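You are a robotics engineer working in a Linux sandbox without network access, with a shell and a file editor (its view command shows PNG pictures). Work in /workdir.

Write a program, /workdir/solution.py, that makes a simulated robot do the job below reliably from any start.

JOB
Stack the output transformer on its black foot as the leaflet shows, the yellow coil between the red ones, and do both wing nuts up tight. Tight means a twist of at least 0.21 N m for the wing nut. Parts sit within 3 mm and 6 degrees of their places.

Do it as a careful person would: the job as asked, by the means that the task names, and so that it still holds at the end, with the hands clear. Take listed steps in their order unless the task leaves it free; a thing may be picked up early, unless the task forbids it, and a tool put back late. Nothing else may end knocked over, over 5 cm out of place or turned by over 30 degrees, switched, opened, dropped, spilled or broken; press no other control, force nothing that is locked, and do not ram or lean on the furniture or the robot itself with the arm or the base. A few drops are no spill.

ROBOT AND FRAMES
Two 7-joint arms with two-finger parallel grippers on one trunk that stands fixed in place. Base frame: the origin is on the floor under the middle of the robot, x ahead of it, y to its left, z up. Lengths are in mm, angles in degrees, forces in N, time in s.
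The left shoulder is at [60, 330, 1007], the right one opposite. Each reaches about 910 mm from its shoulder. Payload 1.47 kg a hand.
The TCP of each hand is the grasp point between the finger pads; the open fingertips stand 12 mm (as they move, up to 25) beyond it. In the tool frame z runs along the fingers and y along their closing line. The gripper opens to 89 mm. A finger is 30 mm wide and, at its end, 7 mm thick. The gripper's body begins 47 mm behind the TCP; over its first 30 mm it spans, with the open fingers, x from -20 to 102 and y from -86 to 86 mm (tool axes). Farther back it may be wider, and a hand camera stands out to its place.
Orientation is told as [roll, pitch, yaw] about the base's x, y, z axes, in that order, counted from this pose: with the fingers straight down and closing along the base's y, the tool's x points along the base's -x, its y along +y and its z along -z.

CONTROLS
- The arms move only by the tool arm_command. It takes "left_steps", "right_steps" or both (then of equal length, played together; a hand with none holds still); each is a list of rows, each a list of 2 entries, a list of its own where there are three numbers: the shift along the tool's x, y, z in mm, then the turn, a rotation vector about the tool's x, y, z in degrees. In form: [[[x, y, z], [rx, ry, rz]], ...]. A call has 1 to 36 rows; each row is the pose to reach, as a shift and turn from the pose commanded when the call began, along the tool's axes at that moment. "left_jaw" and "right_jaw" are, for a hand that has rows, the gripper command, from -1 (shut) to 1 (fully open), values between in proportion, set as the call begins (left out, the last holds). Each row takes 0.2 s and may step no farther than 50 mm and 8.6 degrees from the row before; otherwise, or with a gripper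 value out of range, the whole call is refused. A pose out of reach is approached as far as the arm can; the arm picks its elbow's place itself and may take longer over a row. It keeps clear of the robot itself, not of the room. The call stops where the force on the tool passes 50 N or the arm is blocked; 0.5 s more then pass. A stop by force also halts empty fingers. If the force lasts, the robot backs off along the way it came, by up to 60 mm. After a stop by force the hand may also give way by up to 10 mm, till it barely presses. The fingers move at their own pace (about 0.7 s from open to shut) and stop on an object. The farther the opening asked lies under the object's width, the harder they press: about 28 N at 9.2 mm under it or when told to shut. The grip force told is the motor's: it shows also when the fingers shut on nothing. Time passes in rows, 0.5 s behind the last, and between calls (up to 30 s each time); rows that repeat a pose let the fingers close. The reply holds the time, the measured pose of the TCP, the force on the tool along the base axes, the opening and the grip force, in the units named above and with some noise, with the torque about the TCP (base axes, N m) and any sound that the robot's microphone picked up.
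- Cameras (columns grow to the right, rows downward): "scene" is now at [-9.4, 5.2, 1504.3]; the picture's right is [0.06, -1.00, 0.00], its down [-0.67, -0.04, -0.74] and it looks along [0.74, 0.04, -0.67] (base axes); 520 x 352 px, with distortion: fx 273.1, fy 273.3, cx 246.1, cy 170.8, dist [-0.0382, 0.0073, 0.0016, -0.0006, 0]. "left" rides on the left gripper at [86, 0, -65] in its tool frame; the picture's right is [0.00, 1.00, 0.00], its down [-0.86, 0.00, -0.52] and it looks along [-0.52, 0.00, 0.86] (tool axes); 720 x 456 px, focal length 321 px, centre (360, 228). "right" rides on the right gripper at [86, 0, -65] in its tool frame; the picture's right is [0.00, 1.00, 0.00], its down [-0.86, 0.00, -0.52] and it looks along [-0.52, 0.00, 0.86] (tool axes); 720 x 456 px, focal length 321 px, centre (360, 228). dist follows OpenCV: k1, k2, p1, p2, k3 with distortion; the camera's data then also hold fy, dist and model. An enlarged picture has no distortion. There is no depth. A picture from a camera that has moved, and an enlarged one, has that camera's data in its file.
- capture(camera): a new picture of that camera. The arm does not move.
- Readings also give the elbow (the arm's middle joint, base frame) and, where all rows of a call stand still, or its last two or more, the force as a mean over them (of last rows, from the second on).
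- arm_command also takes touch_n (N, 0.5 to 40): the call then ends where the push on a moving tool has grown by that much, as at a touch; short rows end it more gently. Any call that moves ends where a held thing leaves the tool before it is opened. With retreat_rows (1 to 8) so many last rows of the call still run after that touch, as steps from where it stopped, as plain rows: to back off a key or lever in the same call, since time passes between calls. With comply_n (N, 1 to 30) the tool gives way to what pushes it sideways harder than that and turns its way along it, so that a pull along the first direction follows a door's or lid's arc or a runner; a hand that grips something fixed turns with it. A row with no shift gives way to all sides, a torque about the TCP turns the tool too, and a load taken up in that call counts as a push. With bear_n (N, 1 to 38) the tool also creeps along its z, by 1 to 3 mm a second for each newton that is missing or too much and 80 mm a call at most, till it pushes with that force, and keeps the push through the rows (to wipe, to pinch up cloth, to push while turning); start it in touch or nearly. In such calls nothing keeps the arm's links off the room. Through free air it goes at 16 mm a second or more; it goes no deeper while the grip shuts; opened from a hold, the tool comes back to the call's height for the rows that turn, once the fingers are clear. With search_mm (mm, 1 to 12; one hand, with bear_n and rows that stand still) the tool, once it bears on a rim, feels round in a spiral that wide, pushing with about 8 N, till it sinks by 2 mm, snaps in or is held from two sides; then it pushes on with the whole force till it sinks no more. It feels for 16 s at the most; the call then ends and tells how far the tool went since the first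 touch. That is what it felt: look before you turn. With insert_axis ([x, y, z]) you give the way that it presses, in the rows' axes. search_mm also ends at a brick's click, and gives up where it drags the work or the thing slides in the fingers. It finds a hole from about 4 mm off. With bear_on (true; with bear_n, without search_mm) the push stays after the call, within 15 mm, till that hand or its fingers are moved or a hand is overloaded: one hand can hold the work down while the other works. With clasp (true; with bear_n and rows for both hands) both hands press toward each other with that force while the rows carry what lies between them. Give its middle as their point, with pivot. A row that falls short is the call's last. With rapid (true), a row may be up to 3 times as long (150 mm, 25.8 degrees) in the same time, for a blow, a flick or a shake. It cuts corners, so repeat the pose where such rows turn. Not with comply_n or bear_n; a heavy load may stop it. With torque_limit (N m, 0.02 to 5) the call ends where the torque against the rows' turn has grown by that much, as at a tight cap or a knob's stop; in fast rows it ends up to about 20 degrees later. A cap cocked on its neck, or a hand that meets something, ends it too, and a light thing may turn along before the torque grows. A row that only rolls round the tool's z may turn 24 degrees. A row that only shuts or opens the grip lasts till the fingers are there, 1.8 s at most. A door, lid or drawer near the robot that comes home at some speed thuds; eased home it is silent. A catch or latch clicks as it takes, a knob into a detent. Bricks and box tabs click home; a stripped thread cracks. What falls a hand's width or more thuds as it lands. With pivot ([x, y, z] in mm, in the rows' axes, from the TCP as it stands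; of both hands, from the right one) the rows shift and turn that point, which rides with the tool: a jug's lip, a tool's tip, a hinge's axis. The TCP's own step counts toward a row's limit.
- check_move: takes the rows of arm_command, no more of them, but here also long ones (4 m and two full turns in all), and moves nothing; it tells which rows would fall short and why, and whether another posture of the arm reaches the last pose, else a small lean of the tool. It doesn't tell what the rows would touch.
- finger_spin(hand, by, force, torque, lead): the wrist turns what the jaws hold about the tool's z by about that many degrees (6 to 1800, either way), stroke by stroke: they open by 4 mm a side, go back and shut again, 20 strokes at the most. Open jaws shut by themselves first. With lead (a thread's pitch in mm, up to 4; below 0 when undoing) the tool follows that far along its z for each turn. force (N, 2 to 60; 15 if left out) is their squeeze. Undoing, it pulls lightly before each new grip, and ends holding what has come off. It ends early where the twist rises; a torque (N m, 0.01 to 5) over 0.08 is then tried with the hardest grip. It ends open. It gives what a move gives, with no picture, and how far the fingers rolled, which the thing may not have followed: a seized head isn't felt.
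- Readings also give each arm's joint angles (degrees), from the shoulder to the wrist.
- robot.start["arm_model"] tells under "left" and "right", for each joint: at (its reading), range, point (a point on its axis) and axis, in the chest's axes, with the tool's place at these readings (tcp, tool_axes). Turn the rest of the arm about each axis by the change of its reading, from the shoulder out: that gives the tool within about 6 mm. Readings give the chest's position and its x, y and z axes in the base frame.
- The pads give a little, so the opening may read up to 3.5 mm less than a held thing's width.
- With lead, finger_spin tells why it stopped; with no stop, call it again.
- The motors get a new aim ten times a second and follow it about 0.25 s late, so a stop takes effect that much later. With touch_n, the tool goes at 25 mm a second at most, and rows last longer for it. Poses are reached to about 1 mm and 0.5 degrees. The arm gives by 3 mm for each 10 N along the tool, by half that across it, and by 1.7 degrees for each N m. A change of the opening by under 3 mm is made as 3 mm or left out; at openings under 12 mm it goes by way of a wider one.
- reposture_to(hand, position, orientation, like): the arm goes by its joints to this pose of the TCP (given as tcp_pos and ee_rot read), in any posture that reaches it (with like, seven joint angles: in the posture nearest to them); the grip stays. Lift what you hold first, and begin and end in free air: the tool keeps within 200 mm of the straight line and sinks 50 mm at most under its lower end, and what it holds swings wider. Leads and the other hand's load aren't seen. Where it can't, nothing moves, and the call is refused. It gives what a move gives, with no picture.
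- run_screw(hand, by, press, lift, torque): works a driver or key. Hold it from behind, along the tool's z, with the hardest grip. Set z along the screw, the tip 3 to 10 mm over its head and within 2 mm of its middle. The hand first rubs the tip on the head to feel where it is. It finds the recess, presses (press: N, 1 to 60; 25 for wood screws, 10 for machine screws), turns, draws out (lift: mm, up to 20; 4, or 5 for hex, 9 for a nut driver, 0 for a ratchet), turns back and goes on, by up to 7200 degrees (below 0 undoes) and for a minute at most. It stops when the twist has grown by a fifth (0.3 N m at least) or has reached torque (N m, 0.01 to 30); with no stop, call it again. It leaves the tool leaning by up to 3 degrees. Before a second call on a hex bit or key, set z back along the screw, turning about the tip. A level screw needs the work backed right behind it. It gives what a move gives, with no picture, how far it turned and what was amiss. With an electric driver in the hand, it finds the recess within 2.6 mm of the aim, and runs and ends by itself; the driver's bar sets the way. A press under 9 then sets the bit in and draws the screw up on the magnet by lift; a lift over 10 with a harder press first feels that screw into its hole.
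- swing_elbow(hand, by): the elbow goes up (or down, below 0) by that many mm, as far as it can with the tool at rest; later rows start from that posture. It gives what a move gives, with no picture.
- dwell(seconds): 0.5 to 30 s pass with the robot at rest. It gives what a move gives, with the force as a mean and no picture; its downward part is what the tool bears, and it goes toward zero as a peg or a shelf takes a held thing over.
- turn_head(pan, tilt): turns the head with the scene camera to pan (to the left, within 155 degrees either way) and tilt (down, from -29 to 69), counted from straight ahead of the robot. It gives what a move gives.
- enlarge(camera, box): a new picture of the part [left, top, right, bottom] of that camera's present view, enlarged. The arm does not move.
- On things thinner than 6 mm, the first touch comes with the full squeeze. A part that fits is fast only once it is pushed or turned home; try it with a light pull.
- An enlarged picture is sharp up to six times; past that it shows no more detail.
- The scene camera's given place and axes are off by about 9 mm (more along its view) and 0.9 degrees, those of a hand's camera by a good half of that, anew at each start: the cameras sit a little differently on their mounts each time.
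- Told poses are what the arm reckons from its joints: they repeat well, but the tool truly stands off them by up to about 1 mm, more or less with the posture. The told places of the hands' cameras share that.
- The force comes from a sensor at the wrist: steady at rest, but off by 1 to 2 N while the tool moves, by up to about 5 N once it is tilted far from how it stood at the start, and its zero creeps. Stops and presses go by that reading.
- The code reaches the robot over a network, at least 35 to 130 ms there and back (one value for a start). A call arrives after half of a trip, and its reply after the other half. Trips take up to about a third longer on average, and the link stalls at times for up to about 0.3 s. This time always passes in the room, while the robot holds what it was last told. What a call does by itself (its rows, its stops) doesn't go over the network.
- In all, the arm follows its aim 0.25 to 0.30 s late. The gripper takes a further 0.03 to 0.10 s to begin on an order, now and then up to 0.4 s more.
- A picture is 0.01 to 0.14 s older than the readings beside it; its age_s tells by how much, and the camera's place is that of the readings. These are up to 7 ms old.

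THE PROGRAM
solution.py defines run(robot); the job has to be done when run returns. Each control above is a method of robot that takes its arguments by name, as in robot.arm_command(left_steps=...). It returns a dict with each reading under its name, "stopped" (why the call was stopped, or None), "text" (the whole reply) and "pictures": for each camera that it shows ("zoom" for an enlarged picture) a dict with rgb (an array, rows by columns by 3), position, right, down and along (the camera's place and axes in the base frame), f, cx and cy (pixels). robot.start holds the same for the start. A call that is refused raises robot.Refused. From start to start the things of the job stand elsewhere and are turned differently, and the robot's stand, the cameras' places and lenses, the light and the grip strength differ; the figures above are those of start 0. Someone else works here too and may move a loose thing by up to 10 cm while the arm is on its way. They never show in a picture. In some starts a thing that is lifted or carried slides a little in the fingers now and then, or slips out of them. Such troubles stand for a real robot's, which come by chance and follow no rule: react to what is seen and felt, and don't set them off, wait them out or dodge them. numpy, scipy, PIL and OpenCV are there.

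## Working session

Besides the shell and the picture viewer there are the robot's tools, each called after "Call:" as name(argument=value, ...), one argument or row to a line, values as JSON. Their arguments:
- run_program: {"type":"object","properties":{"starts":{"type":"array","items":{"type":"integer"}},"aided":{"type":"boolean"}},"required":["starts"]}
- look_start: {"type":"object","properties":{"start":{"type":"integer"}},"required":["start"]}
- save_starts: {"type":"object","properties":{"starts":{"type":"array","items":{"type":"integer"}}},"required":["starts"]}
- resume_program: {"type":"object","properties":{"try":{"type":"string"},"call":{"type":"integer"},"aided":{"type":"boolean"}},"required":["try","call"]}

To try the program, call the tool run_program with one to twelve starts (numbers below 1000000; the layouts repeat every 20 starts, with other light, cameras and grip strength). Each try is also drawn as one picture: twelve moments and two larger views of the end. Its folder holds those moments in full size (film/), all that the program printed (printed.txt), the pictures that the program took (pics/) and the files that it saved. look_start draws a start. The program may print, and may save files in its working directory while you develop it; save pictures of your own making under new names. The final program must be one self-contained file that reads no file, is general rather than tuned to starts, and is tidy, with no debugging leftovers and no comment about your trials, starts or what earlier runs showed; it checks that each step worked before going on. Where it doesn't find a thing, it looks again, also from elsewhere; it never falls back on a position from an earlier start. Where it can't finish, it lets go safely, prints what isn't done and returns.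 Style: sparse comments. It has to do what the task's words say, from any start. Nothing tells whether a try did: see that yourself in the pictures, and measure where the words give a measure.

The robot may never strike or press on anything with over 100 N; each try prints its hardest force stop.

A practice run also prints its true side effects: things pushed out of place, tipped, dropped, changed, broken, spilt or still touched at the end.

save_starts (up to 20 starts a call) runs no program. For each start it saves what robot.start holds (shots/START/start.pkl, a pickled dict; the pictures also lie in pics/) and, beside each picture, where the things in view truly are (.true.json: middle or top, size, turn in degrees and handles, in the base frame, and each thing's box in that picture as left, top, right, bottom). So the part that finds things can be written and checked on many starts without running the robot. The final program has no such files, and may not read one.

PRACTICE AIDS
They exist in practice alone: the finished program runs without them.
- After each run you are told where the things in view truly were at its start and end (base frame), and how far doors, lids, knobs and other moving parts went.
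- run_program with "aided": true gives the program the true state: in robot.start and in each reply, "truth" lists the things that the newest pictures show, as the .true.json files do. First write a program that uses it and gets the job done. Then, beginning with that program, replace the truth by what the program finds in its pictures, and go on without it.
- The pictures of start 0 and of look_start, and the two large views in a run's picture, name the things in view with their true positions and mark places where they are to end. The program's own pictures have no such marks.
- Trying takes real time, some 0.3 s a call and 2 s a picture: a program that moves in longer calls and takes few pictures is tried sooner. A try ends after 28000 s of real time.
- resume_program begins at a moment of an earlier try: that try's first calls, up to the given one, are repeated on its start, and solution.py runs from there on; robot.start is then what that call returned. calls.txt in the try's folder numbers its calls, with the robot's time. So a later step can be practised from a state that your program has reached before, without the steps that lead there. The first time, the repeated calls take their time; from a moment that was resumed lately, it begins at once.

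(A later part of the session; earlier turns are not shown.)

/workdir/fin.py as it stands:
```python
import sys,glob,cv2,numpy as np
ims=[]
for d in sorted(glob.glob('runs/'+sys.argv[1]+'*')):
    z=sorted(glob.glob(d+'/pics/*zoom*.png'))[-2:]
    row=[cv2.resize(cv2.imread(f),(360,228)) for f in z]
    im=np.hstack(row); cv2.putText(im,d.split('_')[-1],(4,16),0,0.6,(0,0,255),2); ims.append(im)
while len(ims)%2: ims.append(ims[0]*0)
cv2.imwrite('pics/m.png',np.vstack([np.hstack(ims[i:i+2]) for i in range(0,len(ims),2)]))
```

View /workdir/pics/m.png

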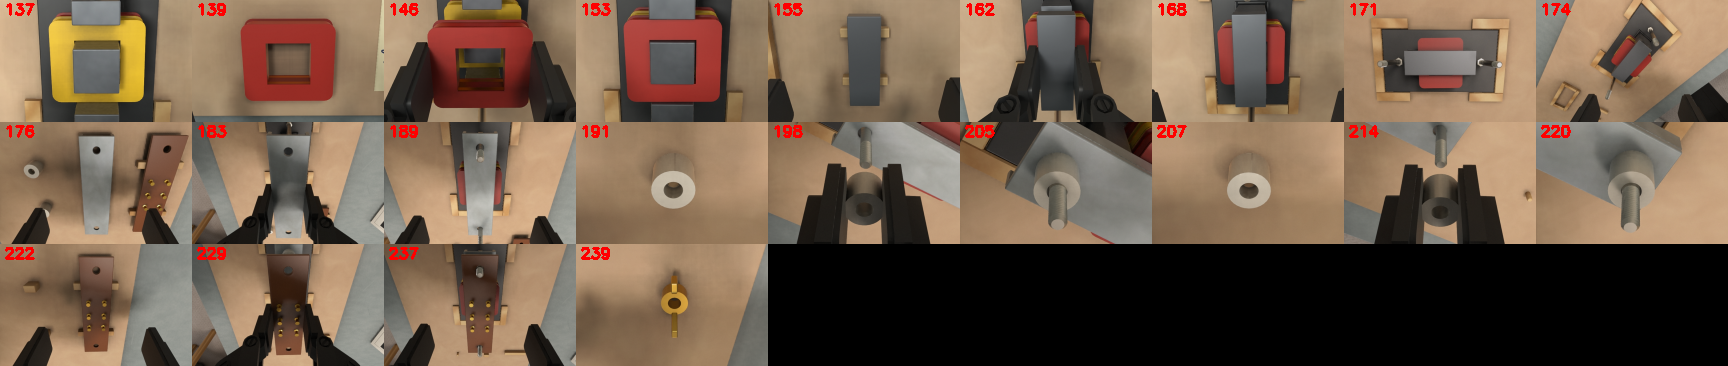

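Call:
run_program(
  starts=[424,425,426,427,428,429,430,431,432,433,434,435],
)

```text
start 424: the program ran to its end; ended at 800 s after 444 calls; force stops 0; side effects: none; picture: runs/065_start424/film.png
truly, at the start (base frame, mm): three-legged iron core middle [756.0, 170.0, 782.0], turned -90.0 degrees; red coil middle [706.0, 305.0, 763.0], turned -90.0 degrees; yellow coil middle [788.0, 305.0, 763.0], turned -90.0 degrees; red coil middle [624.0, 305.0, 763.0], turned -90.0 degrees; iron bar middle [656.0, 170.0, 771.0], turned -90.0 degrees; steel clamp channel middle [711.0, -260.0, 768.0], turned -90.0 degrees; terminal strip middle [781.0, -260.0, 770.0], turned -90.0 degrees; white collar middle [641.0, -230.0, 764.0], turned -90.0 degrees; white collar middle [641.0, -290.0, 764.0], turned -90.0 degrees; wing nut middle [771.0, -410.0, 766.0], turned 10.0 degrees; teal t-shirt middle [684.0, 491.0, 789.0], its own corners (two of the hem, then the upper outer ends) [[692.0, 398.0, 748.0], [665.0, 502.0, 747.0], [813.0, 411.0, 757.0], [624.0, 422.0, 746.0]], the middle of its top edge [716.0, 602.0, 750.0], 12% lying open; folded teal t-shirt middle [707.0, -633.0, 774.0], turned -89.0 degrees; folded teal t-shirt middle [713.0, -628.0, 754.0], turned -91.0 degrees
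truly, at the end (base frame, mm): three-legged iron core middle [695.0, -51.0, 786.0], turned -91.0 degrees; red coil middle [696.0, -52.0, 780.0], turned -91.0 degrees; yellow coil middle [696.0, -52.0, 792.0], turned -91.0 degrees; red coil middle [696.0, -52.0, 804.0], turned -90.0 degrees; iron bar middle [696.0, -51.0, 818.0], turned -91.0 degrees; steel clamp channel middle [696.0, -50.0, 821.0], turned -91.0 degrees; terminal strip middle [697.0, -50.0, 846.0], turned -90.0 degrees; wing nut middle [695.0, -105.0, 854.0], turned -61.0 degrees; wing nut middle [696.0, 3.0, 854.0], turned -27.0 degrees; teal t-shirt middle [684.0, 491.0, 789.0], its own corners (two of the hem, then the upper outer ends) [[692.0, 398.0, 748.0], [665.0, 502.0, 747.0], [813.0, 411.0, 757.0], [624.0, 422.0, 746.0]], the middle of its top edge [716.0, 602.0, 750.0], 12% lying open; folded teal t-shirt middle [707.0, -633.0, 774.0], turned -89.0 degrees; folded teal t-shirt middle [713.0, -628.0, 754.0], turned -91.0 degrees; transformer foot middle [696.0, -51.0, 808.0], turned -91.0 degrees; transformer board middle [686.0, -50.0, 758.0], turned -90.0 degrees

start 425: the program ran to its end; ended at 746 s after 426 calls; force stops 0; side effects: none; picture: runs/065_start425/film.png
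truly, at the start (base frame, mm): three-legged iron core middle [756.0, 170.0, 782.0], turned -90.0 degrees; red coil middle [706.0, 305.0, 763.0], turned -90.0 degrees; yellow coil middle [788.0, 305.0, 763.0], turned -90.0 degrees; red coil middle [624.0, 305.0, 763.0], turned -90.0 degrees; iron bar middle [656.0, 170.0, 771.0], turned -90.0 degrees; steel clamp channel middle [711.0, -260.0, 768.0], turned -90.0 degrees; terminal strip middle [781.0, -260.0, 770.0], turned -90.0 degrees; white collar middle [641.0, -230.0, 764.0], turned -90.0 degrees; white collar middle [641.0, -290.0, 764.0], turned -90.0 degrees; wing nut middle [691.0, -410.0, 766.0], turned -20.0 degrees; wing nut middle [771.0, -410.0, 766.0], turned 10.0 degrees
truly, at the end (base frame, mm): three-legged iron core middle [696.0, -51.0, 786.0], turned -90.0 degrees; red coil middle [696.0, -52.0, 804.0], turned -90.0 degrees; yellow coil middle [696.0, -52.0, 792.0], turned -90.0 degrees; red coil middle [696.0, -52.0, 780.0], turned -90.0 degrees; iron bar middle [696.0, -51.0, 818.0], turned -90.0 degrees; steel clamp channel middle [695.0, -50.0, 821.0], turned -90.0 degrees; terminal strip middle [696.0, -50.0, 846.0], turned -90.0 degrees; wing nut middle [696.0, 3.0, 854.0], turned -30.0 degrees; teal t-shirt middle [683.0, 492.0, 789.0], its own corners (two of the hem, then the upper outer ends) [[692.0, 398.0, 748.0], [664.0, 502.0, 747.0], [812.0, 411.0, 757.0], [624.0, 423.0, 746.0]], the middle of its top edge [716.0, 602.0, 750.0], 12% lying open; folded teal t-shirt middle [707.0, -632.0, 774.0], turned -89.0 degrees; folded teal t-shirt middle [713.0, -628.0, 754.0], turned -91.0 degrees; transformer foot middle [696.0, -51.0, 808.0], turned -90.0 degrees; transformer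 board middle [686.0, -50.0, 758.0], turned -90.0 degrees

start 426: the program ran to its end; ended at 833 s after 453 calls; force stops 0; side effects: none; picture: runs/065_start426/film.png
truly, at the start (base frame, mm): three-legged iron core middle [756.0, 170.0, 782.0], turned -90.0 degrees; red coil middle [706.0, 305.0, 763.0], turned -90.0 degrees; yellow coil middle [788.0, 305.0, 763.0], turned -90.0 degrees; red coil middle [624.0, 305.0, 763.0], turned -90.0 degrees; iron bar middle [656.0, 170.0, 771.0], turned -90.0 degrees; steel clamp channel middle [711.0, -260.0, 768.0], turned -90.0 degrees; terminal strip middle [781.0, -260.0, 770.0], turned -90.0 degrees; white collar middle [641.0, -230.0, 764.0], turned -90.0 degrees; white collar middle [641.0, -290.0, 764.0], turned -90.0 degrees; wing nut middle [771.0, -410.0, 766.0], turned 10.0 degrees
truly, at the end (base frame, mm): three-legged iron core middle [696.0, -51.0, 786.0], turned -90.0 degrees; red coil middle [697.0, -51.0, 780.0], turned -90.0 degrees; yellow coil middle [696.0, -51.0, 792.0], turned -90.0 degrees; red coil middle [697.0, -51.0, 804.0], turned -90.0 degrees; iron bar middle [696.0, -51.0, 818.0], turned -91.0 degrees; steel clamp channel middle [696.0, -50.0, 821.0], turned -91.0 degrees; terminal strip middle [697.0, -50.0, 846.0], turned -90.0 degrees; wing nut middle [697.0, 3.0, 854.0], turned -28.0 degrees; wing nut middle [695.0, -105.0, 854.0], turned -58.0 degrees; teal t-shirt middle [684.0, 491.0, 789.0], its own corners (two of the hem, then the upper outer ends) [[692.0, 398.0, 748.0], [665.0, 502.0, 747.0], [813.0, 411.0, 757.0], [624.0, 422.0, 746.0]], the middle of its top edge [716.0, 602.0, 750.0], 12% lying open; folded teal t-shirt middle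 [707.0, -633.0, 774.0], turned -89.0 degrees; folded teal t-shirt middle [713.0, -628.0, 754.0], turned -91.0 degrees; transformer foot middle [696.0, -51.0, 808.0], turned -91.0 degrees; transformer board middle [686.0, -50.0, 758.0], turned -90.0 degrees

start 427: the program ran to its end; ended at 767 s after 450 calls; force stops 0; side effects: none; picture: runs/065_start427/film.png
truly, at the start (base frame, mm): three-legged iron core middle [756.0, 170.0, 782.0], turned -90.0 degrees; red coil middle [706.0, 305.0, 763.0], turned -90.0 degrees; yellow coil middle [788.0, 305.0, 763.0], turned -90.0 degrees; red coil middle [624.0, 305.0, 763.0], turned -90.0 degrees; iron bar middle [656.0, 170.0, 771.0], turned -90.0 degrees; steel clamp channel middle [711.0, -260.0, 768.0], turned -90.0 degrees; terminal strip middle [781.0, -260.0, 770.0], turned -90.0 degrees; white collar middle [641.0, -230.0, 764.0], turned -90.0 degrees; white collar middle [641.0, -290.0, 764.0], turned -90.0 degrees; wing nut middle [771.0, -410.0, 766.0], turned 10.0 degrees
truly, at the end (base frame, mm): three-legged iron core middle [696.0, -50.0, 786.0], turned -90.0 degrees; red coil middle [696.0, -51.0, 780.0], turned -90.0 degrees; yellow coil middle [696.0, -51.0, 792.0], turned -90.0 degrees; red coil middle [696.0, -51.0, 804.0], turned -90.0 degrees; iron bar middle [696.0, -51.0, 818.0], turned -91.0 degrees; steel clamp channel middle [697.0, -51.0, 821.0], turned -91.0 degrees; terminal strip middle [697.0, -50.0, 846.0], turned -90.0 degrees; white collar middle [697.0, 3.0, 834.0], turned -61.0 degrees; wing nut middle [697.0, 4.0, 854.0], turned -30.0 degrees; teal t-shirt middle [684.0, 491.0, 789.0], its own corners (two of the hem, then the upper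 outer ends) [[692.0, 398.0, 748.0], [665.0, 502.0, 747.0], [813.0, 411.0, 757.0], [624.0, 422.0, 746.0]], the middle of its top edge [716.0, 602.0, 750.0], 12% lying open; folded teal t-shirt middle [707.0, -633.0, 774.0], turned -89.0 degrees; folded teal t-shirt middle [713.0, -628.0, 754.0], turned -91.0 degrees; transformer foot middle [696.0, -50.0, 808.0], turned -91.0 degrees; transformer board middle [686.0, -50.0, 758.0], turned -90.0 degrees

start 428: the program ran to its end; ended at 763 s after 421 calls; force stops 0; side effects: none; picture: runs/065_start428/film.png
truly, at the start (base frame, mm): three-legged iron core middle [756.0, 170.0, 782.0], turned -90.0 degrees; red coil middle [706.0, 305.0, 763.0], turned -90.0 degrees; yellow coil middle [788.0, 305.0, 763.0], turned -90.0 degrees; red coil middle [624.0, 305.0, 763.0], turned -90.0 degrees; iron bar middle [656.0, 170.0, 771.0], turned -90.0 degrees; steel clamp channel middle [711.0, -260.0, 768.0], turned -90.0 degrees; terminal strip middle [781.0, -260.0, 770.0], turned -90.0 degrees; white collar middle [641.0, -230.0, 764.0], turned -90.0 degrees; white collar middle [641.0, -290.0, 764.0], turned -90.0 degrees; wing nut middle [691.0, -410.0, 766.0], turned -20.0 degrees; wing nut middle [771.0, -410.0, 766.0], turned 10.0 degrees
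truly, at the end (base frame, mm): three-legged iron core middle [696.0, -51.0, 786.0], turned -91.0 degrees; red coil middle [696.0, -51.0, 780.0], turned -91.0 degrees; yellow coil middle [697.0, -51.0, 792.0], turned -91.0 degrees; red coil middle [697.0, -51.0, 804.0], turned -91.0 degrees; iron bar middle [697.0, -50.0, 818.0], turned -91.0 degrees; steel clamp channel middle [696.0, -51.0, 821.0], turned -91.0 degrees; terminal strip middle [697.0, -50.0, 846.0], turned -90.0 degrees; wing nut middle [695.0, -104.0, 854.0], turned -57.0 degrees; wing nut middle [696.0, 4.0, 854.0], turned -27.0 degrees; teal t-shirt middle [684.0, 491.0, 789.0], its own corners (two of the hem, then the upper outer ends) [[692.0, 398.0, 748.0], [665.0, 502.0, 747.0], [813.0, 411.0, 757.0], [624.0, 422.0, 746.0]], the middle of its top edge [716.0, 602.0, 750.0], 12% lying open; folded teal t-shirt middle [707.0, -633.0, 774.0], turned -89.0 degrees; folded teal t-shirt middle [713.0, -628.0, 754.0], turned -91.0 degrees; transformer foot middle [696.0, -50.0, 808.0], turned -91.0 degrees; transformer board middle [686.0, -50.0, 758.0], turned -90.0 degrees

start 429: the program ran to its end; ended at 715 s after 429 calls; force stops 0; side effects: none; picture: runs/065_start429/film.png
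truly, at the start (base frame, mm): three-legged iron core middle [756.0, 170.0, 782.0], turned -90.0 degrees; red coil middle [706.0, 305.0, 763.0], turned -90.0 degrees; yellow coil middle [788.0, 305.0, 763.0], turned -90.0 degrees; red coil middle [624.0, 305.0, 763.0], turned -90.0 degrees; iron bar middle [656.0, 170.0, 771.0], turned -90.0 degrees; steel clamp channel middle [711.0, -260.0, 768.0], turned -90.0 degrees; terminal strip middle [781.0, -260.0, 770.0], turned -90.0 degrees; white collar middle [641.0, -230.0, 764.0], turned -90.0 degrees; white collar middle [641.0, -290.0, 764.0], turned -90.0 degrees; wing nut middle [691.0, -410.0, 766.0], turned -20.0 degrees; wing nut middle [771.0, -410.0, 766.0], turned 10.0 degrees; transformer foot middle [696.0, -50.0, 808.0], turned -90.0 degrees; transformer board middle [686.0, -50.0, 758.0], turned -90.0 degrees
truly, at the end (base frame, mm): three-legged iron core middle [696.0, -50.0, 786.0], turned -91.0 degrees; red coil middle [696.0, -50.0, 780.0], turned -91.0 degrees; yellow coil middle [697.0, -50.0, 792.0], turned -91.0 degrees; red coil middle [697.0, -50.0, 804.0], turned -91.0 degrees; iron bar middle [697.0, -50.0, 818.0], turned -91.0 degrees; steel clamp channel middle [697.0, -50.0, 821.0], turned -91.0 degrees; terminal strip middle [697.0, -51.0, 846.0], turned -91.0 degrees; wing nut middle [697.0, 4.0, 854.0], turned -28.0 degrees; teal t-shirt middle [684.0, 491.0, 789.0], its own corners (two of the hem, then the upper outer ends) [[692.0, 398.0, 748.0], [665.0, 502.0, 747.0], [813.0, 411.0, 757.0], [624.0, 422.0, 746.0]], the middle of its top edge [716.0, 602.0, 750.0], 12% lying open; folded teal t-shirt middle [707.0, -633.0, 774.0], turned -89.0 degrees; folded teal t-shirt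 middle [713.0, -628.0, 754.0], turned -91.0 degrees; transformer foot middle [696.0, -50.0, 808.0], turned -91.0 degrees; transformer board middle [686.0, -50.0, 758.0], turned -90.0 degrees

start 430: the program ran to its end; ended at 729 s after 420 calls; force stops 0; side effects: none; picture: runs/065_start430/film.png
truly, at the start (base frame, mm): three-legged iron core middle [756.0, 170.0, 782.0], turned -90.0 degrees; red coil middle [706.0, 305.0, 763.0], turned -90.0 degrees; yellow coil middle [788.0, 305.0, 763.0], turned -90.0 degrees; red coil middle [624.0, 305.0, 763.0], turned -90.0 degrees; iron bar middle [656.0, 170.0, 771.0], turned -90.0 degrees; steel clamp channel middle [711.0, -260.0, 768.0], turned -90.0 degrees; terminal strip middle [781.0, -260.0, 770.0], turned -90.0 degrees; white collar middle [641.0, -230.0, 764.0], turned -90.0 degrees; white collar middle [641.0, -290.0, 764.0], turned -90.0 degrees; wing nut middle [691.0, -410.0, 766.0], turned -20.0 degrees; wing nut middle [771.0, -410.0, 766.0], turned 10.0 degrees; teal t-shirt middle [684.0, 491.0, 789.0], its own corners (two of the hem, then the upper outer ends) [[692.0, 398.0, 748.0], [665.0, 502.0, 747.0], [813.0, 411.0, 757.0], [624.0, 422.0, 746.0]], the middle of its top edge [716.0, 602.0, 750.0], 12% lying open
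truly, at the end (base frame, mm): three-legged iron core middle [696.0, -51.0, 786.0], turned -91.0 degrees; red coil middle [697.0, -51.0, 804.0], turned -90.0 degrees; yellow coil middle [697.0, -51.0, 792.0], turned -90.0 degrees; red coil middle [696.0, -52.0, 780.0], turned -90.0 degrees; iron bar middle [696.0, -50.0, 818.0], turned -90.0 degrees; steel clamp channel middle [696.0, -50.0, 821.0], turned -91.0 degrees; terminal strip middle [697.0, -51.0, 846.0], turned -91.0 degrees; wing nut middle [697.0, 3.0, 854.0], turned -27.0 degrees; teal t-shirt middle [684.0, 491.0, 789.0], its own corners (two of the hem, then the upper outer ends) [[692.0, 398.0, 748.0], [665.0, 502.0, 747.0], [813.0, 411.0, 757.0], [624.0, 422.0, 746.0]], the middle of its top edge [716.0, 602.0, 750.0], 12% lying open; folded teal t-shirt middle [707.0, -633.0, 774.0], turned -89.0 degrees; folded teal t-shirt middle [713.0, -628.0, 754.0], turned -91.0 degrees; transformer foot middle [696.0, -51.0, 808.0], turned -91.0 degrees; transformer board middle [686.0, -50.0, 758.0], turned -90.0 degrees

start 431: the program ran to its end; ended at 772 s after 425 calls; force stops 0; side effects: none; picture: runs/065_start431/film.png
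truly, at the start (base frame, mm): three-legged iron core middle [756.0, 170.0, 782.0], turned -90.0 degrees; red coil middle [706.0, 305.0, 763.0], turned -90.0 degrees; yellow coil middle [788.0, 305.0, 763.0], turned -90.0 degrees; red coil middle [624.0, 305.0, 763.0], turned -90.0 degrees; iron bar middle [656.0, 170.0, 771.0], turned -90.0 degrees; steel clamp channel middle [711.0, -260.0, 768.0], turned -90.0 degrees; terminal strip middle [781.0, -260.0, 770.0], turned -90.0 degrees; white collar middle [641.0, -230.0, 764.0], turned -90.0 degrees; white collar middle [641.0, -290.0, 764.0], turned -90.0 degrees; wing nut middle [691.0, -410.0, 766.0], turned -20.0 degrees; wing nut middle [771.0, -410.0, 766.0], turned 10.0 degrees
truly, at the end (base frame, mm): three-legged iron core middle [696.0, -51.0, 786.0], turned -90.0 degrees; red coil middle [696.0, -52.0, 780.0], turned -90.0 degrees; yellow coil middle [696.0, -51.0, 792.0], turned -90.0 degrees; red coil middle [696.0, -51.0, 804.0], turned -90.0 degrees; iron bar middle [696.0, -51.0, 818.0], turned -91.0 degrees; steel clamp channel middle [696.0, -50.0, 821.0], turned -91.0 degrees; terminal strip middle [697.0, -50.0, 846.0], turned -90.0 degrees; white collar middle [697.0, 3.0, 834.0], turned -61.0 degrees; wing nut middle [695.0, -105.0, 854.0], turned -59.0 degrees; wing nut middle [697.0, 3.0, 854.0], turned -26.0 degrees; teal t-shirt middle [684.0, 491.0, 789.0], its own corners (two of the hem, then the upper outer ends) [[692.0, 398.0, 748.0], [665.0, 502.0, 747.0], [813.0, 411.0, 757.0], [624.0, 422.0, 746.0]], the middle of its top edge [716.0, 602.0, 750.0], 12% lying open; folded teal t-shirt middle [707.0, -633.0, 774.0], turned -89.0 degrees; folded teal t-shirt middle [713.0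, -628.0, 754.0], turned -91.0 degrees; transformer foot middle [696.0, -51.0, 808.0], turned -91.0 degrees; transformer board middle [686.0, -50.0, 758.0], turned -90.0 degrees

start 432: the program ran to its end; ended at 759 s after 435 calls; force stops 0; side effects: none; picture: runs/065_start432/film.png
truly, at the start (base frame, mm): three-legged iron core middle [756.0, 170.0, 782.0], turned -90.0 degrees; red coil middle [706.0, 305.0, 763.0], turned -90.0 degrees; yellow coil middle [788.0, 305.0, 763.0], turned -90.0 degrees; red coil middle [624.0, 305.0, 763.0], turned -90.0 degrees; iron bar middle [656.0, 170.0, 771.0], turned -90.0 degrees; steel clamp channel middle [711.0, -260.0, 768.0], turned -90.0 degrees; terminal strip middle [781.0, -260.0, 770.0], turned -90.0 degrees; white collar middle [641.0, -230.0, 764.0], turned -90.0 degrees; white collar middle [641.0, -290.0, 764.0], turned -90.0 degrees; wing nut middle [771.0, -410.0, 766.0], turned 10.0 degrees; folded teal t-shirt middle [707.0, -633.0, 774.0], turned -89.0 degrees
truly, at the end (base frame, mm): three-legged iron core middle [696.0, -51.0, 786.0], turned -90.0 degrees; red coil middle [695.0, -51.0, 780.0], turned -90.0 degrees; yellow coil middle [695.0, -51.0, 792.0], turned -90.0 degrees; red coil middle [696.0, -51.0, 804.0], turned -90.0 degrees; iron bar middle [696.0, -51.0, 818.0], turned -91.0 degrees; steel clamp channel middle [696.0, -50.0, 821.0], turned -91.0 degrees; terminal strip middle [696.0, -51.0, 846.0], turned -90.0 degrees; white collar middle [697.0, 4.0, 834.0], turned -61.0 degrees; wing nut middle [695.0, -104.0, 854.0], turned -57.0 degrees; wing nut middle [697.0, 4.0, 854.0], turned -29.0 degrees; teal t-shirt middle [684.0, 491.0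, 789.0], its own corners (two of the hem, then the upper outer ends) [[692.0, 398.0, 748.0], [665.0, 502.0, 747.0], [813.0, 411.0, 757.0], [624.0, 422.0, 746.0]], the middle of its top edge [716.0, 602.0, 750.0], 12% lying open; folded teal t-shirt middle [707.0, -633.0, 774.0], turned -89.0 degrees; folded teal t-shirt middle [713.0, -628.0, 754.0], turned -91.0 degrees; transformer foot middle [696.0, -50.0, 808.0], turned -91.0 degrees; transformer board middle [686.0, -50.0, 758.0], turned -90.0 degrees

start 433: the program ran to its end; ended at 770 s after 450 calls; force stops 0; side effects: none; picture: runs/065_start433/film.png
truly, at the start (base frame, mm): three-legged iron core middle [756.0, 170.0, 782.0], turned -90.0 degrees; red coil middle [706.0, 305.0, 763.0], turned -90.0 degrees; yellow coil middle [788.0, 305.0, 763.0], turned -90.0 degrees; red coil middle [624.0, 305.0, 763.0], turned -90.0 degrees; iron bar middle [656.0, 170.0, 771.0], turned -90.0 degrees; steel clamp channel middle [711.0, -260.0, 768.0], turned -90.0 degrees; terminal strip middle [781.0, -260.0, 770.0], turned -90.0 degrees; white collar middle [641.0, -230.0, 764.0], turned -90.0 degrees; white collar middle [641.0, -290.0, 764.0], turned -90.0 degrees; wing nut middle [691.0, -410.0, 766.0], turned -20.0 degrees; transformer foot middle [696.0, -50.0, 808.0], turned -90.0 degrees; transformer board middle [686.0, -50.0, 758.0], turned -90.0 degrees
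truly, at the end (base frame, mm): three-legged iron core middle [696.0, -51.0, 786.0], turned -90.0 degrees; red coil middle [696.0, -52.0, 804.0], turned -90.0 degrees; yellow coil middle [696.0, -52.0, 792.0], turned -90.0 degrees; red coil middle [695.0, -52.0, 780.0], turned -90.0 degrees; iron bar middle [696.0, -50.0, 818.0], turned -91.0 degrees; steel clamp channel middle [697.0, -51.0, 821.0], turned -91.0 degrees; terminal strip middle [697.0, -51.0, 846.0], turned -90.0 degrees; white collar middle [697.0, 4.0, 834.0], turned -61.0 degrees; wing nut middle [695.0, -105.0, 854.0], turned -64.0 degrees; wing nut middle [696.0, 3.0, 854.0], turned -30.0 degrees; teal t-shirt middle [684.0, 491.0, 789.0], its own corners (two of the hem, then the upper outer ends) [[692.0, 398.0, 748.0], [665.0, 502.0, 747.0], [813.0, 411.0, 757.0], [624.0, 422.0, 746.0]], the middle of its top edge [716.0, 602.0, 750.0], 12% lying open; folded teal t-shirt middle [707.0, -633.0, 774.0], turned -89.0 degrees; folded teal t-shirt middle [713.0, -628.0, 754.0], turned -91.0 degrees; transformer foot middle [696.0, -51.0, 808.0], turned -91.0 degrees; transformer board middle [686.0, -50.0, 758.0], turned -90.0 degrees

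start 434: the program ran to its end; ended at 742 s after 440 calls; force stops 0; side effects: none; picture: runs/065_start434/film.png
truly, at the start (base frame, mm): three-legged iron core middle [756.0, 170.0, 782.0], turned -90.0 degrees; red coil middle [706.0, 305.0, 763.0], turned -90.0 degrees; yellow coil middle [788.0, 305.0, 763.0], turned -90.0 degrees; red coil middle [624.0, 305.0, 763.0], turned -90.0 degrees; iron bar middle [656.0, 170.0, 771.0], turned -90.0 degrees; steel clamp channel middle [711.0, -260.0, 768.0], turned -90.0 degrees; terminal strip middle [781.0, -260.0, 770.0], turned -90.0 degrees; white collar middle [641.0, -230.0, 764.0], turned -90.0 degrees; white collar middle [641.0, -290.0, 764.0], turned -90.0 degrees; wing nut middle [691.0, -410.0, 766.0], turned -20.0 degrees; wing nut middle [771.0, -410.0, 766.0], turned 10.0 degrees
truly, at the end (base frame, mm): three-legged iron core middle [696.0, -50.0, 786.0], turned -91.0 degrees; red coil middle [696.0, -50.0, 780.0], turned -90.0 degrees; yellow coil middle [696.0, -50.0, 792.0], turned -90.0 degrees; red coil middle [697.0, -50.0, 804.0], turned -90.0 degrees; iron bar middle [696.0, -50.0, 818.0], turned -91.0 degrees; steel clamp channel middle [697.0, -50.0, 821.0], turned -91.0 degrees; terminal strip middle [697.0, -50.0, 846.0], turned -91.0 degrees; wing nut middle [697.0, 4.0, 854.0], turned -26.0 degrees; teal t-shirt middle [684.0, 491.0, 789.0], its own corners (two of the hem, then the upper outer ends) [[692.0, 398.0, 748.0], [665.0, 502.0, 747.0], [813.0, 411.0, 757.0], [624.0, 422.0, 746.0]], the middle of its top edge [716.0, 602.0, 750.0], 12% lying open; folded teal t-shirt middle [707.0, -633.0, 774.0], turned -89.0 degrees; folded teal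 t-shirt middle [713.0, -628.0, 754.0], turned -91.0 degrees; transformer foot middle [696.0, -50.0, 808.0], turned -91.0 degrees; transformer board middle [686.0, -50.0, 758.0], turned -90.0 degrees

start 435: the program ran to its end; ended at 811 s after 446 calls; force stops 0; side effects: none; picture: runs/065_start435/film.png
truly, at the start (base frame, mm): three-legged iron core middle [756.0, 170.0, 782.0], turned -90.0 degrees; red coil middle [706.0, 305.0, 763.0], turned -90.0 degrees; yellow coil middle [788.0, 305.0, 763.0], turned -90.0 degrees; red coil middle [624.0, 305.0, 763.0], turned -90.0 degrees; iron bar middle [656.0, 170.0, 771.0], turned -90.0 degrees; steel clamp channel middle [711.0, -260.0, 768.0], turned -90.0 degrees; terminal strip middle [781.0, -260.0, 770.0], turned -90.0 degrees; white collar middle [641.0, -230.0, 764.0], turned -90.0 degrees; white collar middle [641.0, -290.0, 764.0], turned -90.0 degrees; wing nut middle [691.0, -410.0, 766.0], turned -20.0 degrees; wing nut middle [771.0, -410.0, 766.0], turned 10.0 degrees; teal t-shirt middle [683.0, 492.0, 789.0], its own corners (two of the hem, then the upper outer ends) [[692.0, 398.0, 748.0], [664.0, 502.0, 747.0], [812.0, 411.0, 757.0], [624.0, 423.0, 746.0]], the middle of its top edge [716.0, 602.0, 750.0], 12% lying open; transformer foot middle [696.0, -50.0, 808.0], turned -90.0 degrees; folded teal t-shirt middle [707.0, -632.0, 774.0], turned -89.0 degrees; transformer board middle [686.0, -50.0, 758.0], turned -90.0 degrees; folded teal t-shirt middle [713.0, -628.0, 754.0], turned -91.0 degrees
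truly, at the end (base frame, mm): three-legged iron core middle [696.0, -50.0, 786.0], turned -91.0 degrees; red coil middle [697.0, -50.0, 780.0], turned -90.0 degrees; yellow coil middle [696.0, -50.0, 792.0], turned -90.0 degrees; red coil middle [697.0, -50.0, 804.0], turned -90.0 degrees; iron bar middle [697.0, -50.0, 818.0], turned -91.0 degrees; steel clamp channel middle [696.0, -50.0, 821.0], turned -91.0 degrees; terminal strip middle [697.0, -50.0, 846.0], turned -90.0 degrees; wing nut middle [696.0, 4.0, 854.0], turned -26.0 degrees; teal t-shirt middle [683.0, 492.0, 789.0], its own corners (two of the hem, then the upper outer ends) [[692.0, 398.0, 748.0], [664.0, 502.0, 747.0], [812.0, 411.0, 757.0], [624.0, 423.0, 746.0]], the middle of its top edge [716.0, 602.0, 750.0], 12% lying open; folded teal t-shirt middle [707.0, -632.0, 774.0], turned -89.0 degrees; folded teal t-shirt middle [713.0, -628.0, 754.0], turned -91.0 degrees; transformer foot middle [696.0, -50.0, 808.0], turned -91.0 degrees; transformer board middle [686.0, -50.0, 758.0], turned -90.0 degrees
```

```bash
cd /workdir; cmp solution.py final_v8.txt && cmp solution.py runs/065_start435/solution.py && echo same; wc -c runs/065*/printed.txt | tail -1; python3 fin.py 065 && cp pics/m.png pics/fin.png; python3 - <<'E'
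import glob,cv2,numpy as np
rows=[]
for d in sorted(glob.glob('runs/065*')):
    z=sorted(glob.glob(d+'/pics/*.png'))[3:]
    num=lambda f:int(f.split('/')[-1][:3])
    first=next(i for i,f in enumerate(z) if 'zoom' in f and num(f)>28)
    full=[i for i,f in enumerate(z) if 'zoom' not in f and i>first]
    print(d,len(z),[z[i].split('/')[-1] for i in full])
    for i in full:
        ims=[]
        for f in z[i-2:i+7]:
            im=cv2.resize(cv2.imread(f),(192,122),interpolation=cv2.INTER_AREA); cv2.putText(im,d[-3:]+':'+f.split('/')[-1][:3],(4,14),0,0.5,(0,0,255),2); ims.append(im)
        rows.append(np.hstack(ims))
cv2.imwrite('pics/ex.png',np.vstack(rows))
E
```

```text
same
0 total
runs/065_start424 64 ['092_left.png']
runs/065_start425 56 []
runs/065_start426 63 ['099_left.png']
runs/065_start427 61 ['104_right.png']
runs/065_start428 57 []
runs/065_start429 56 []
runs/065_start430 55 []
runs/065_start431 56 []
runs/065_start432 60 ['078_left.png']
runs/065_start433 57 []
runs/065_start434 61 ['083_left.png']
runs/065_start435 65 ['126_left.png']
```

View /workdir/pics/fin.png

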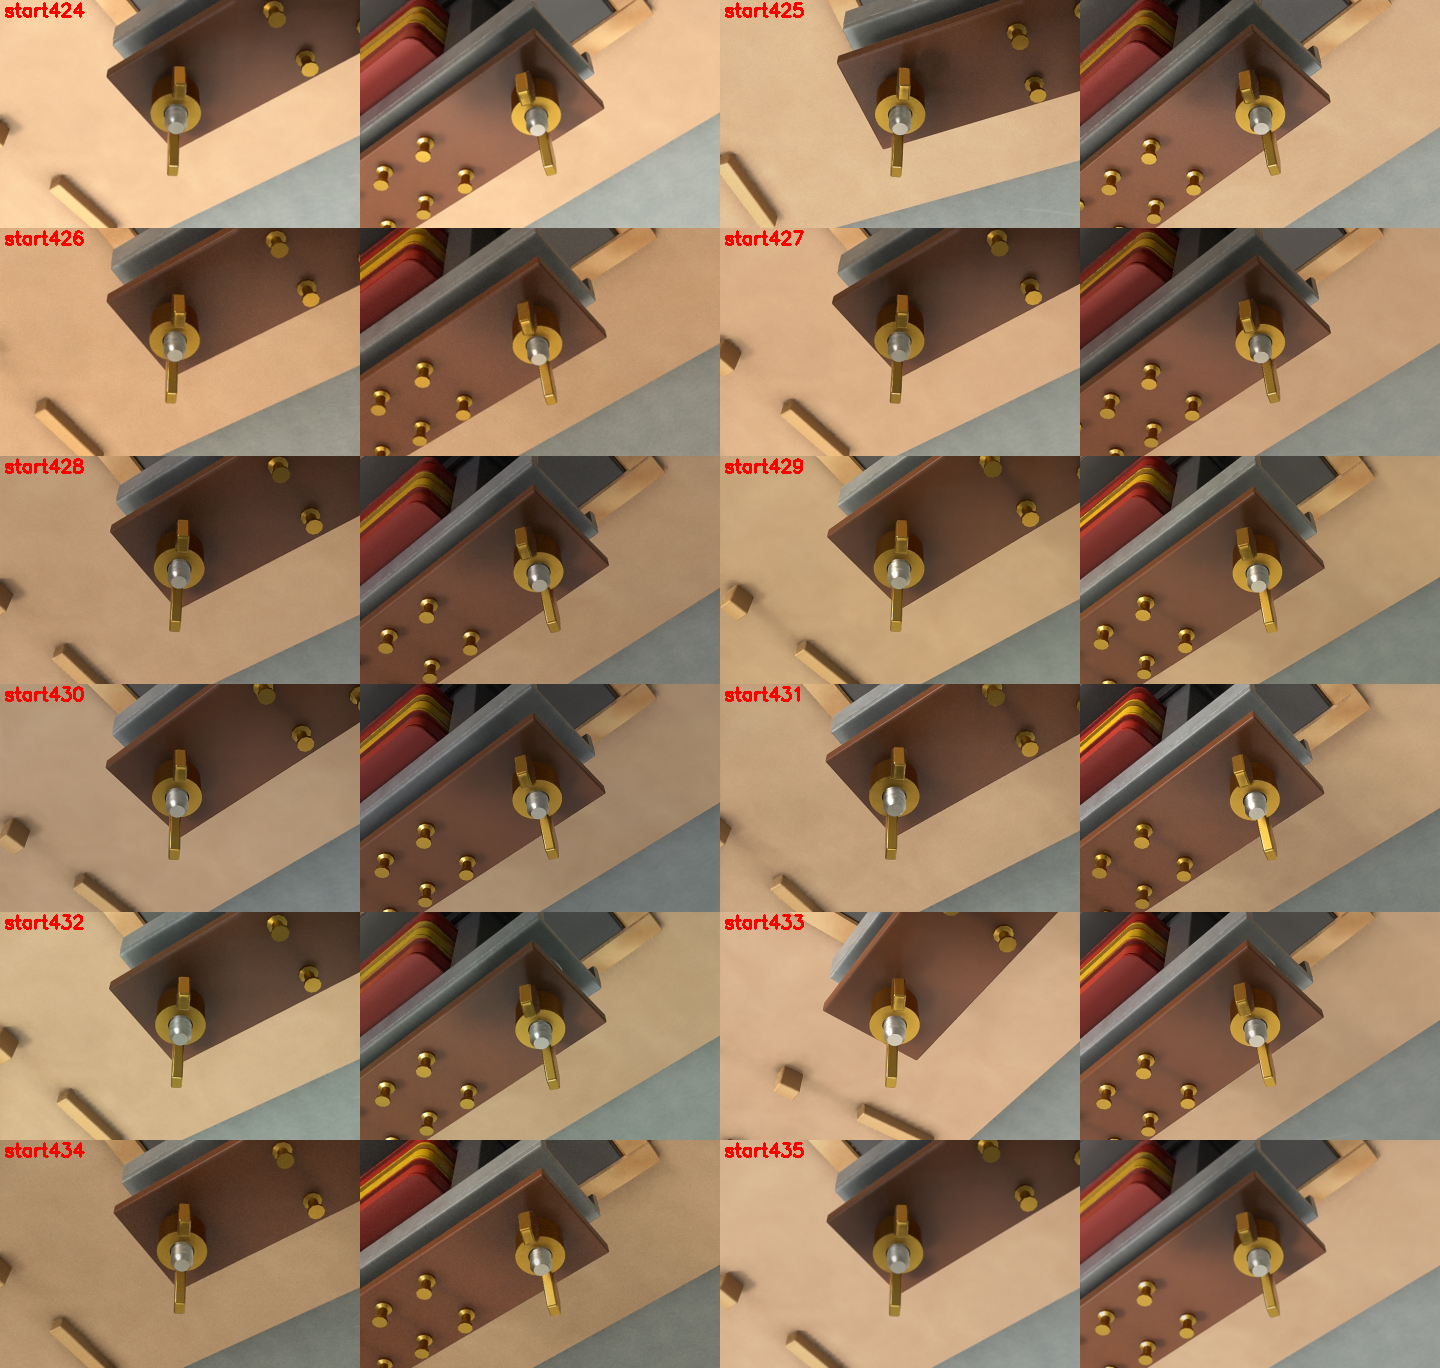

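View /workdir/pics/ex.png

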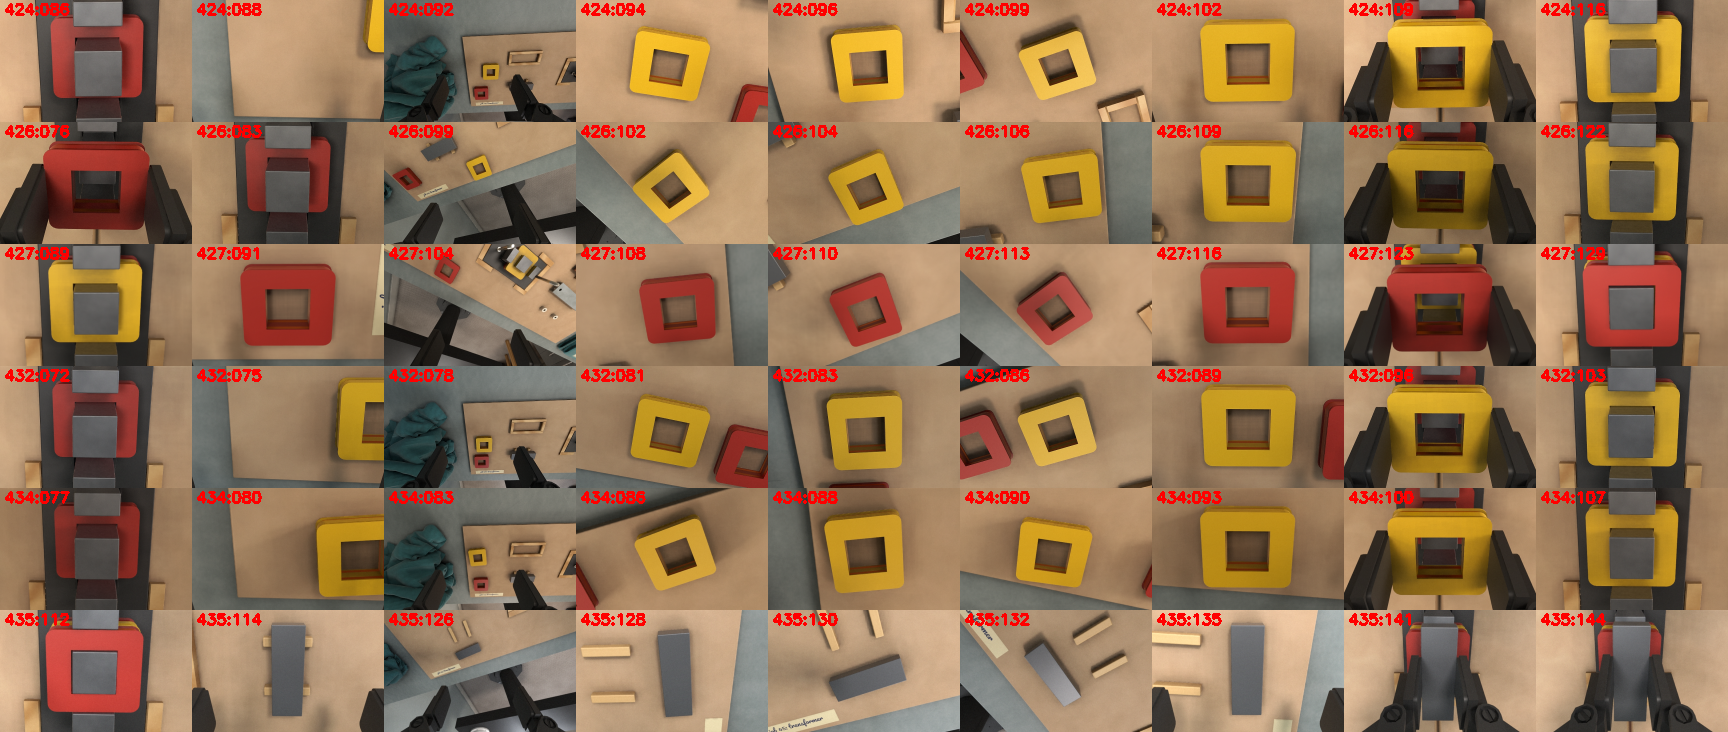

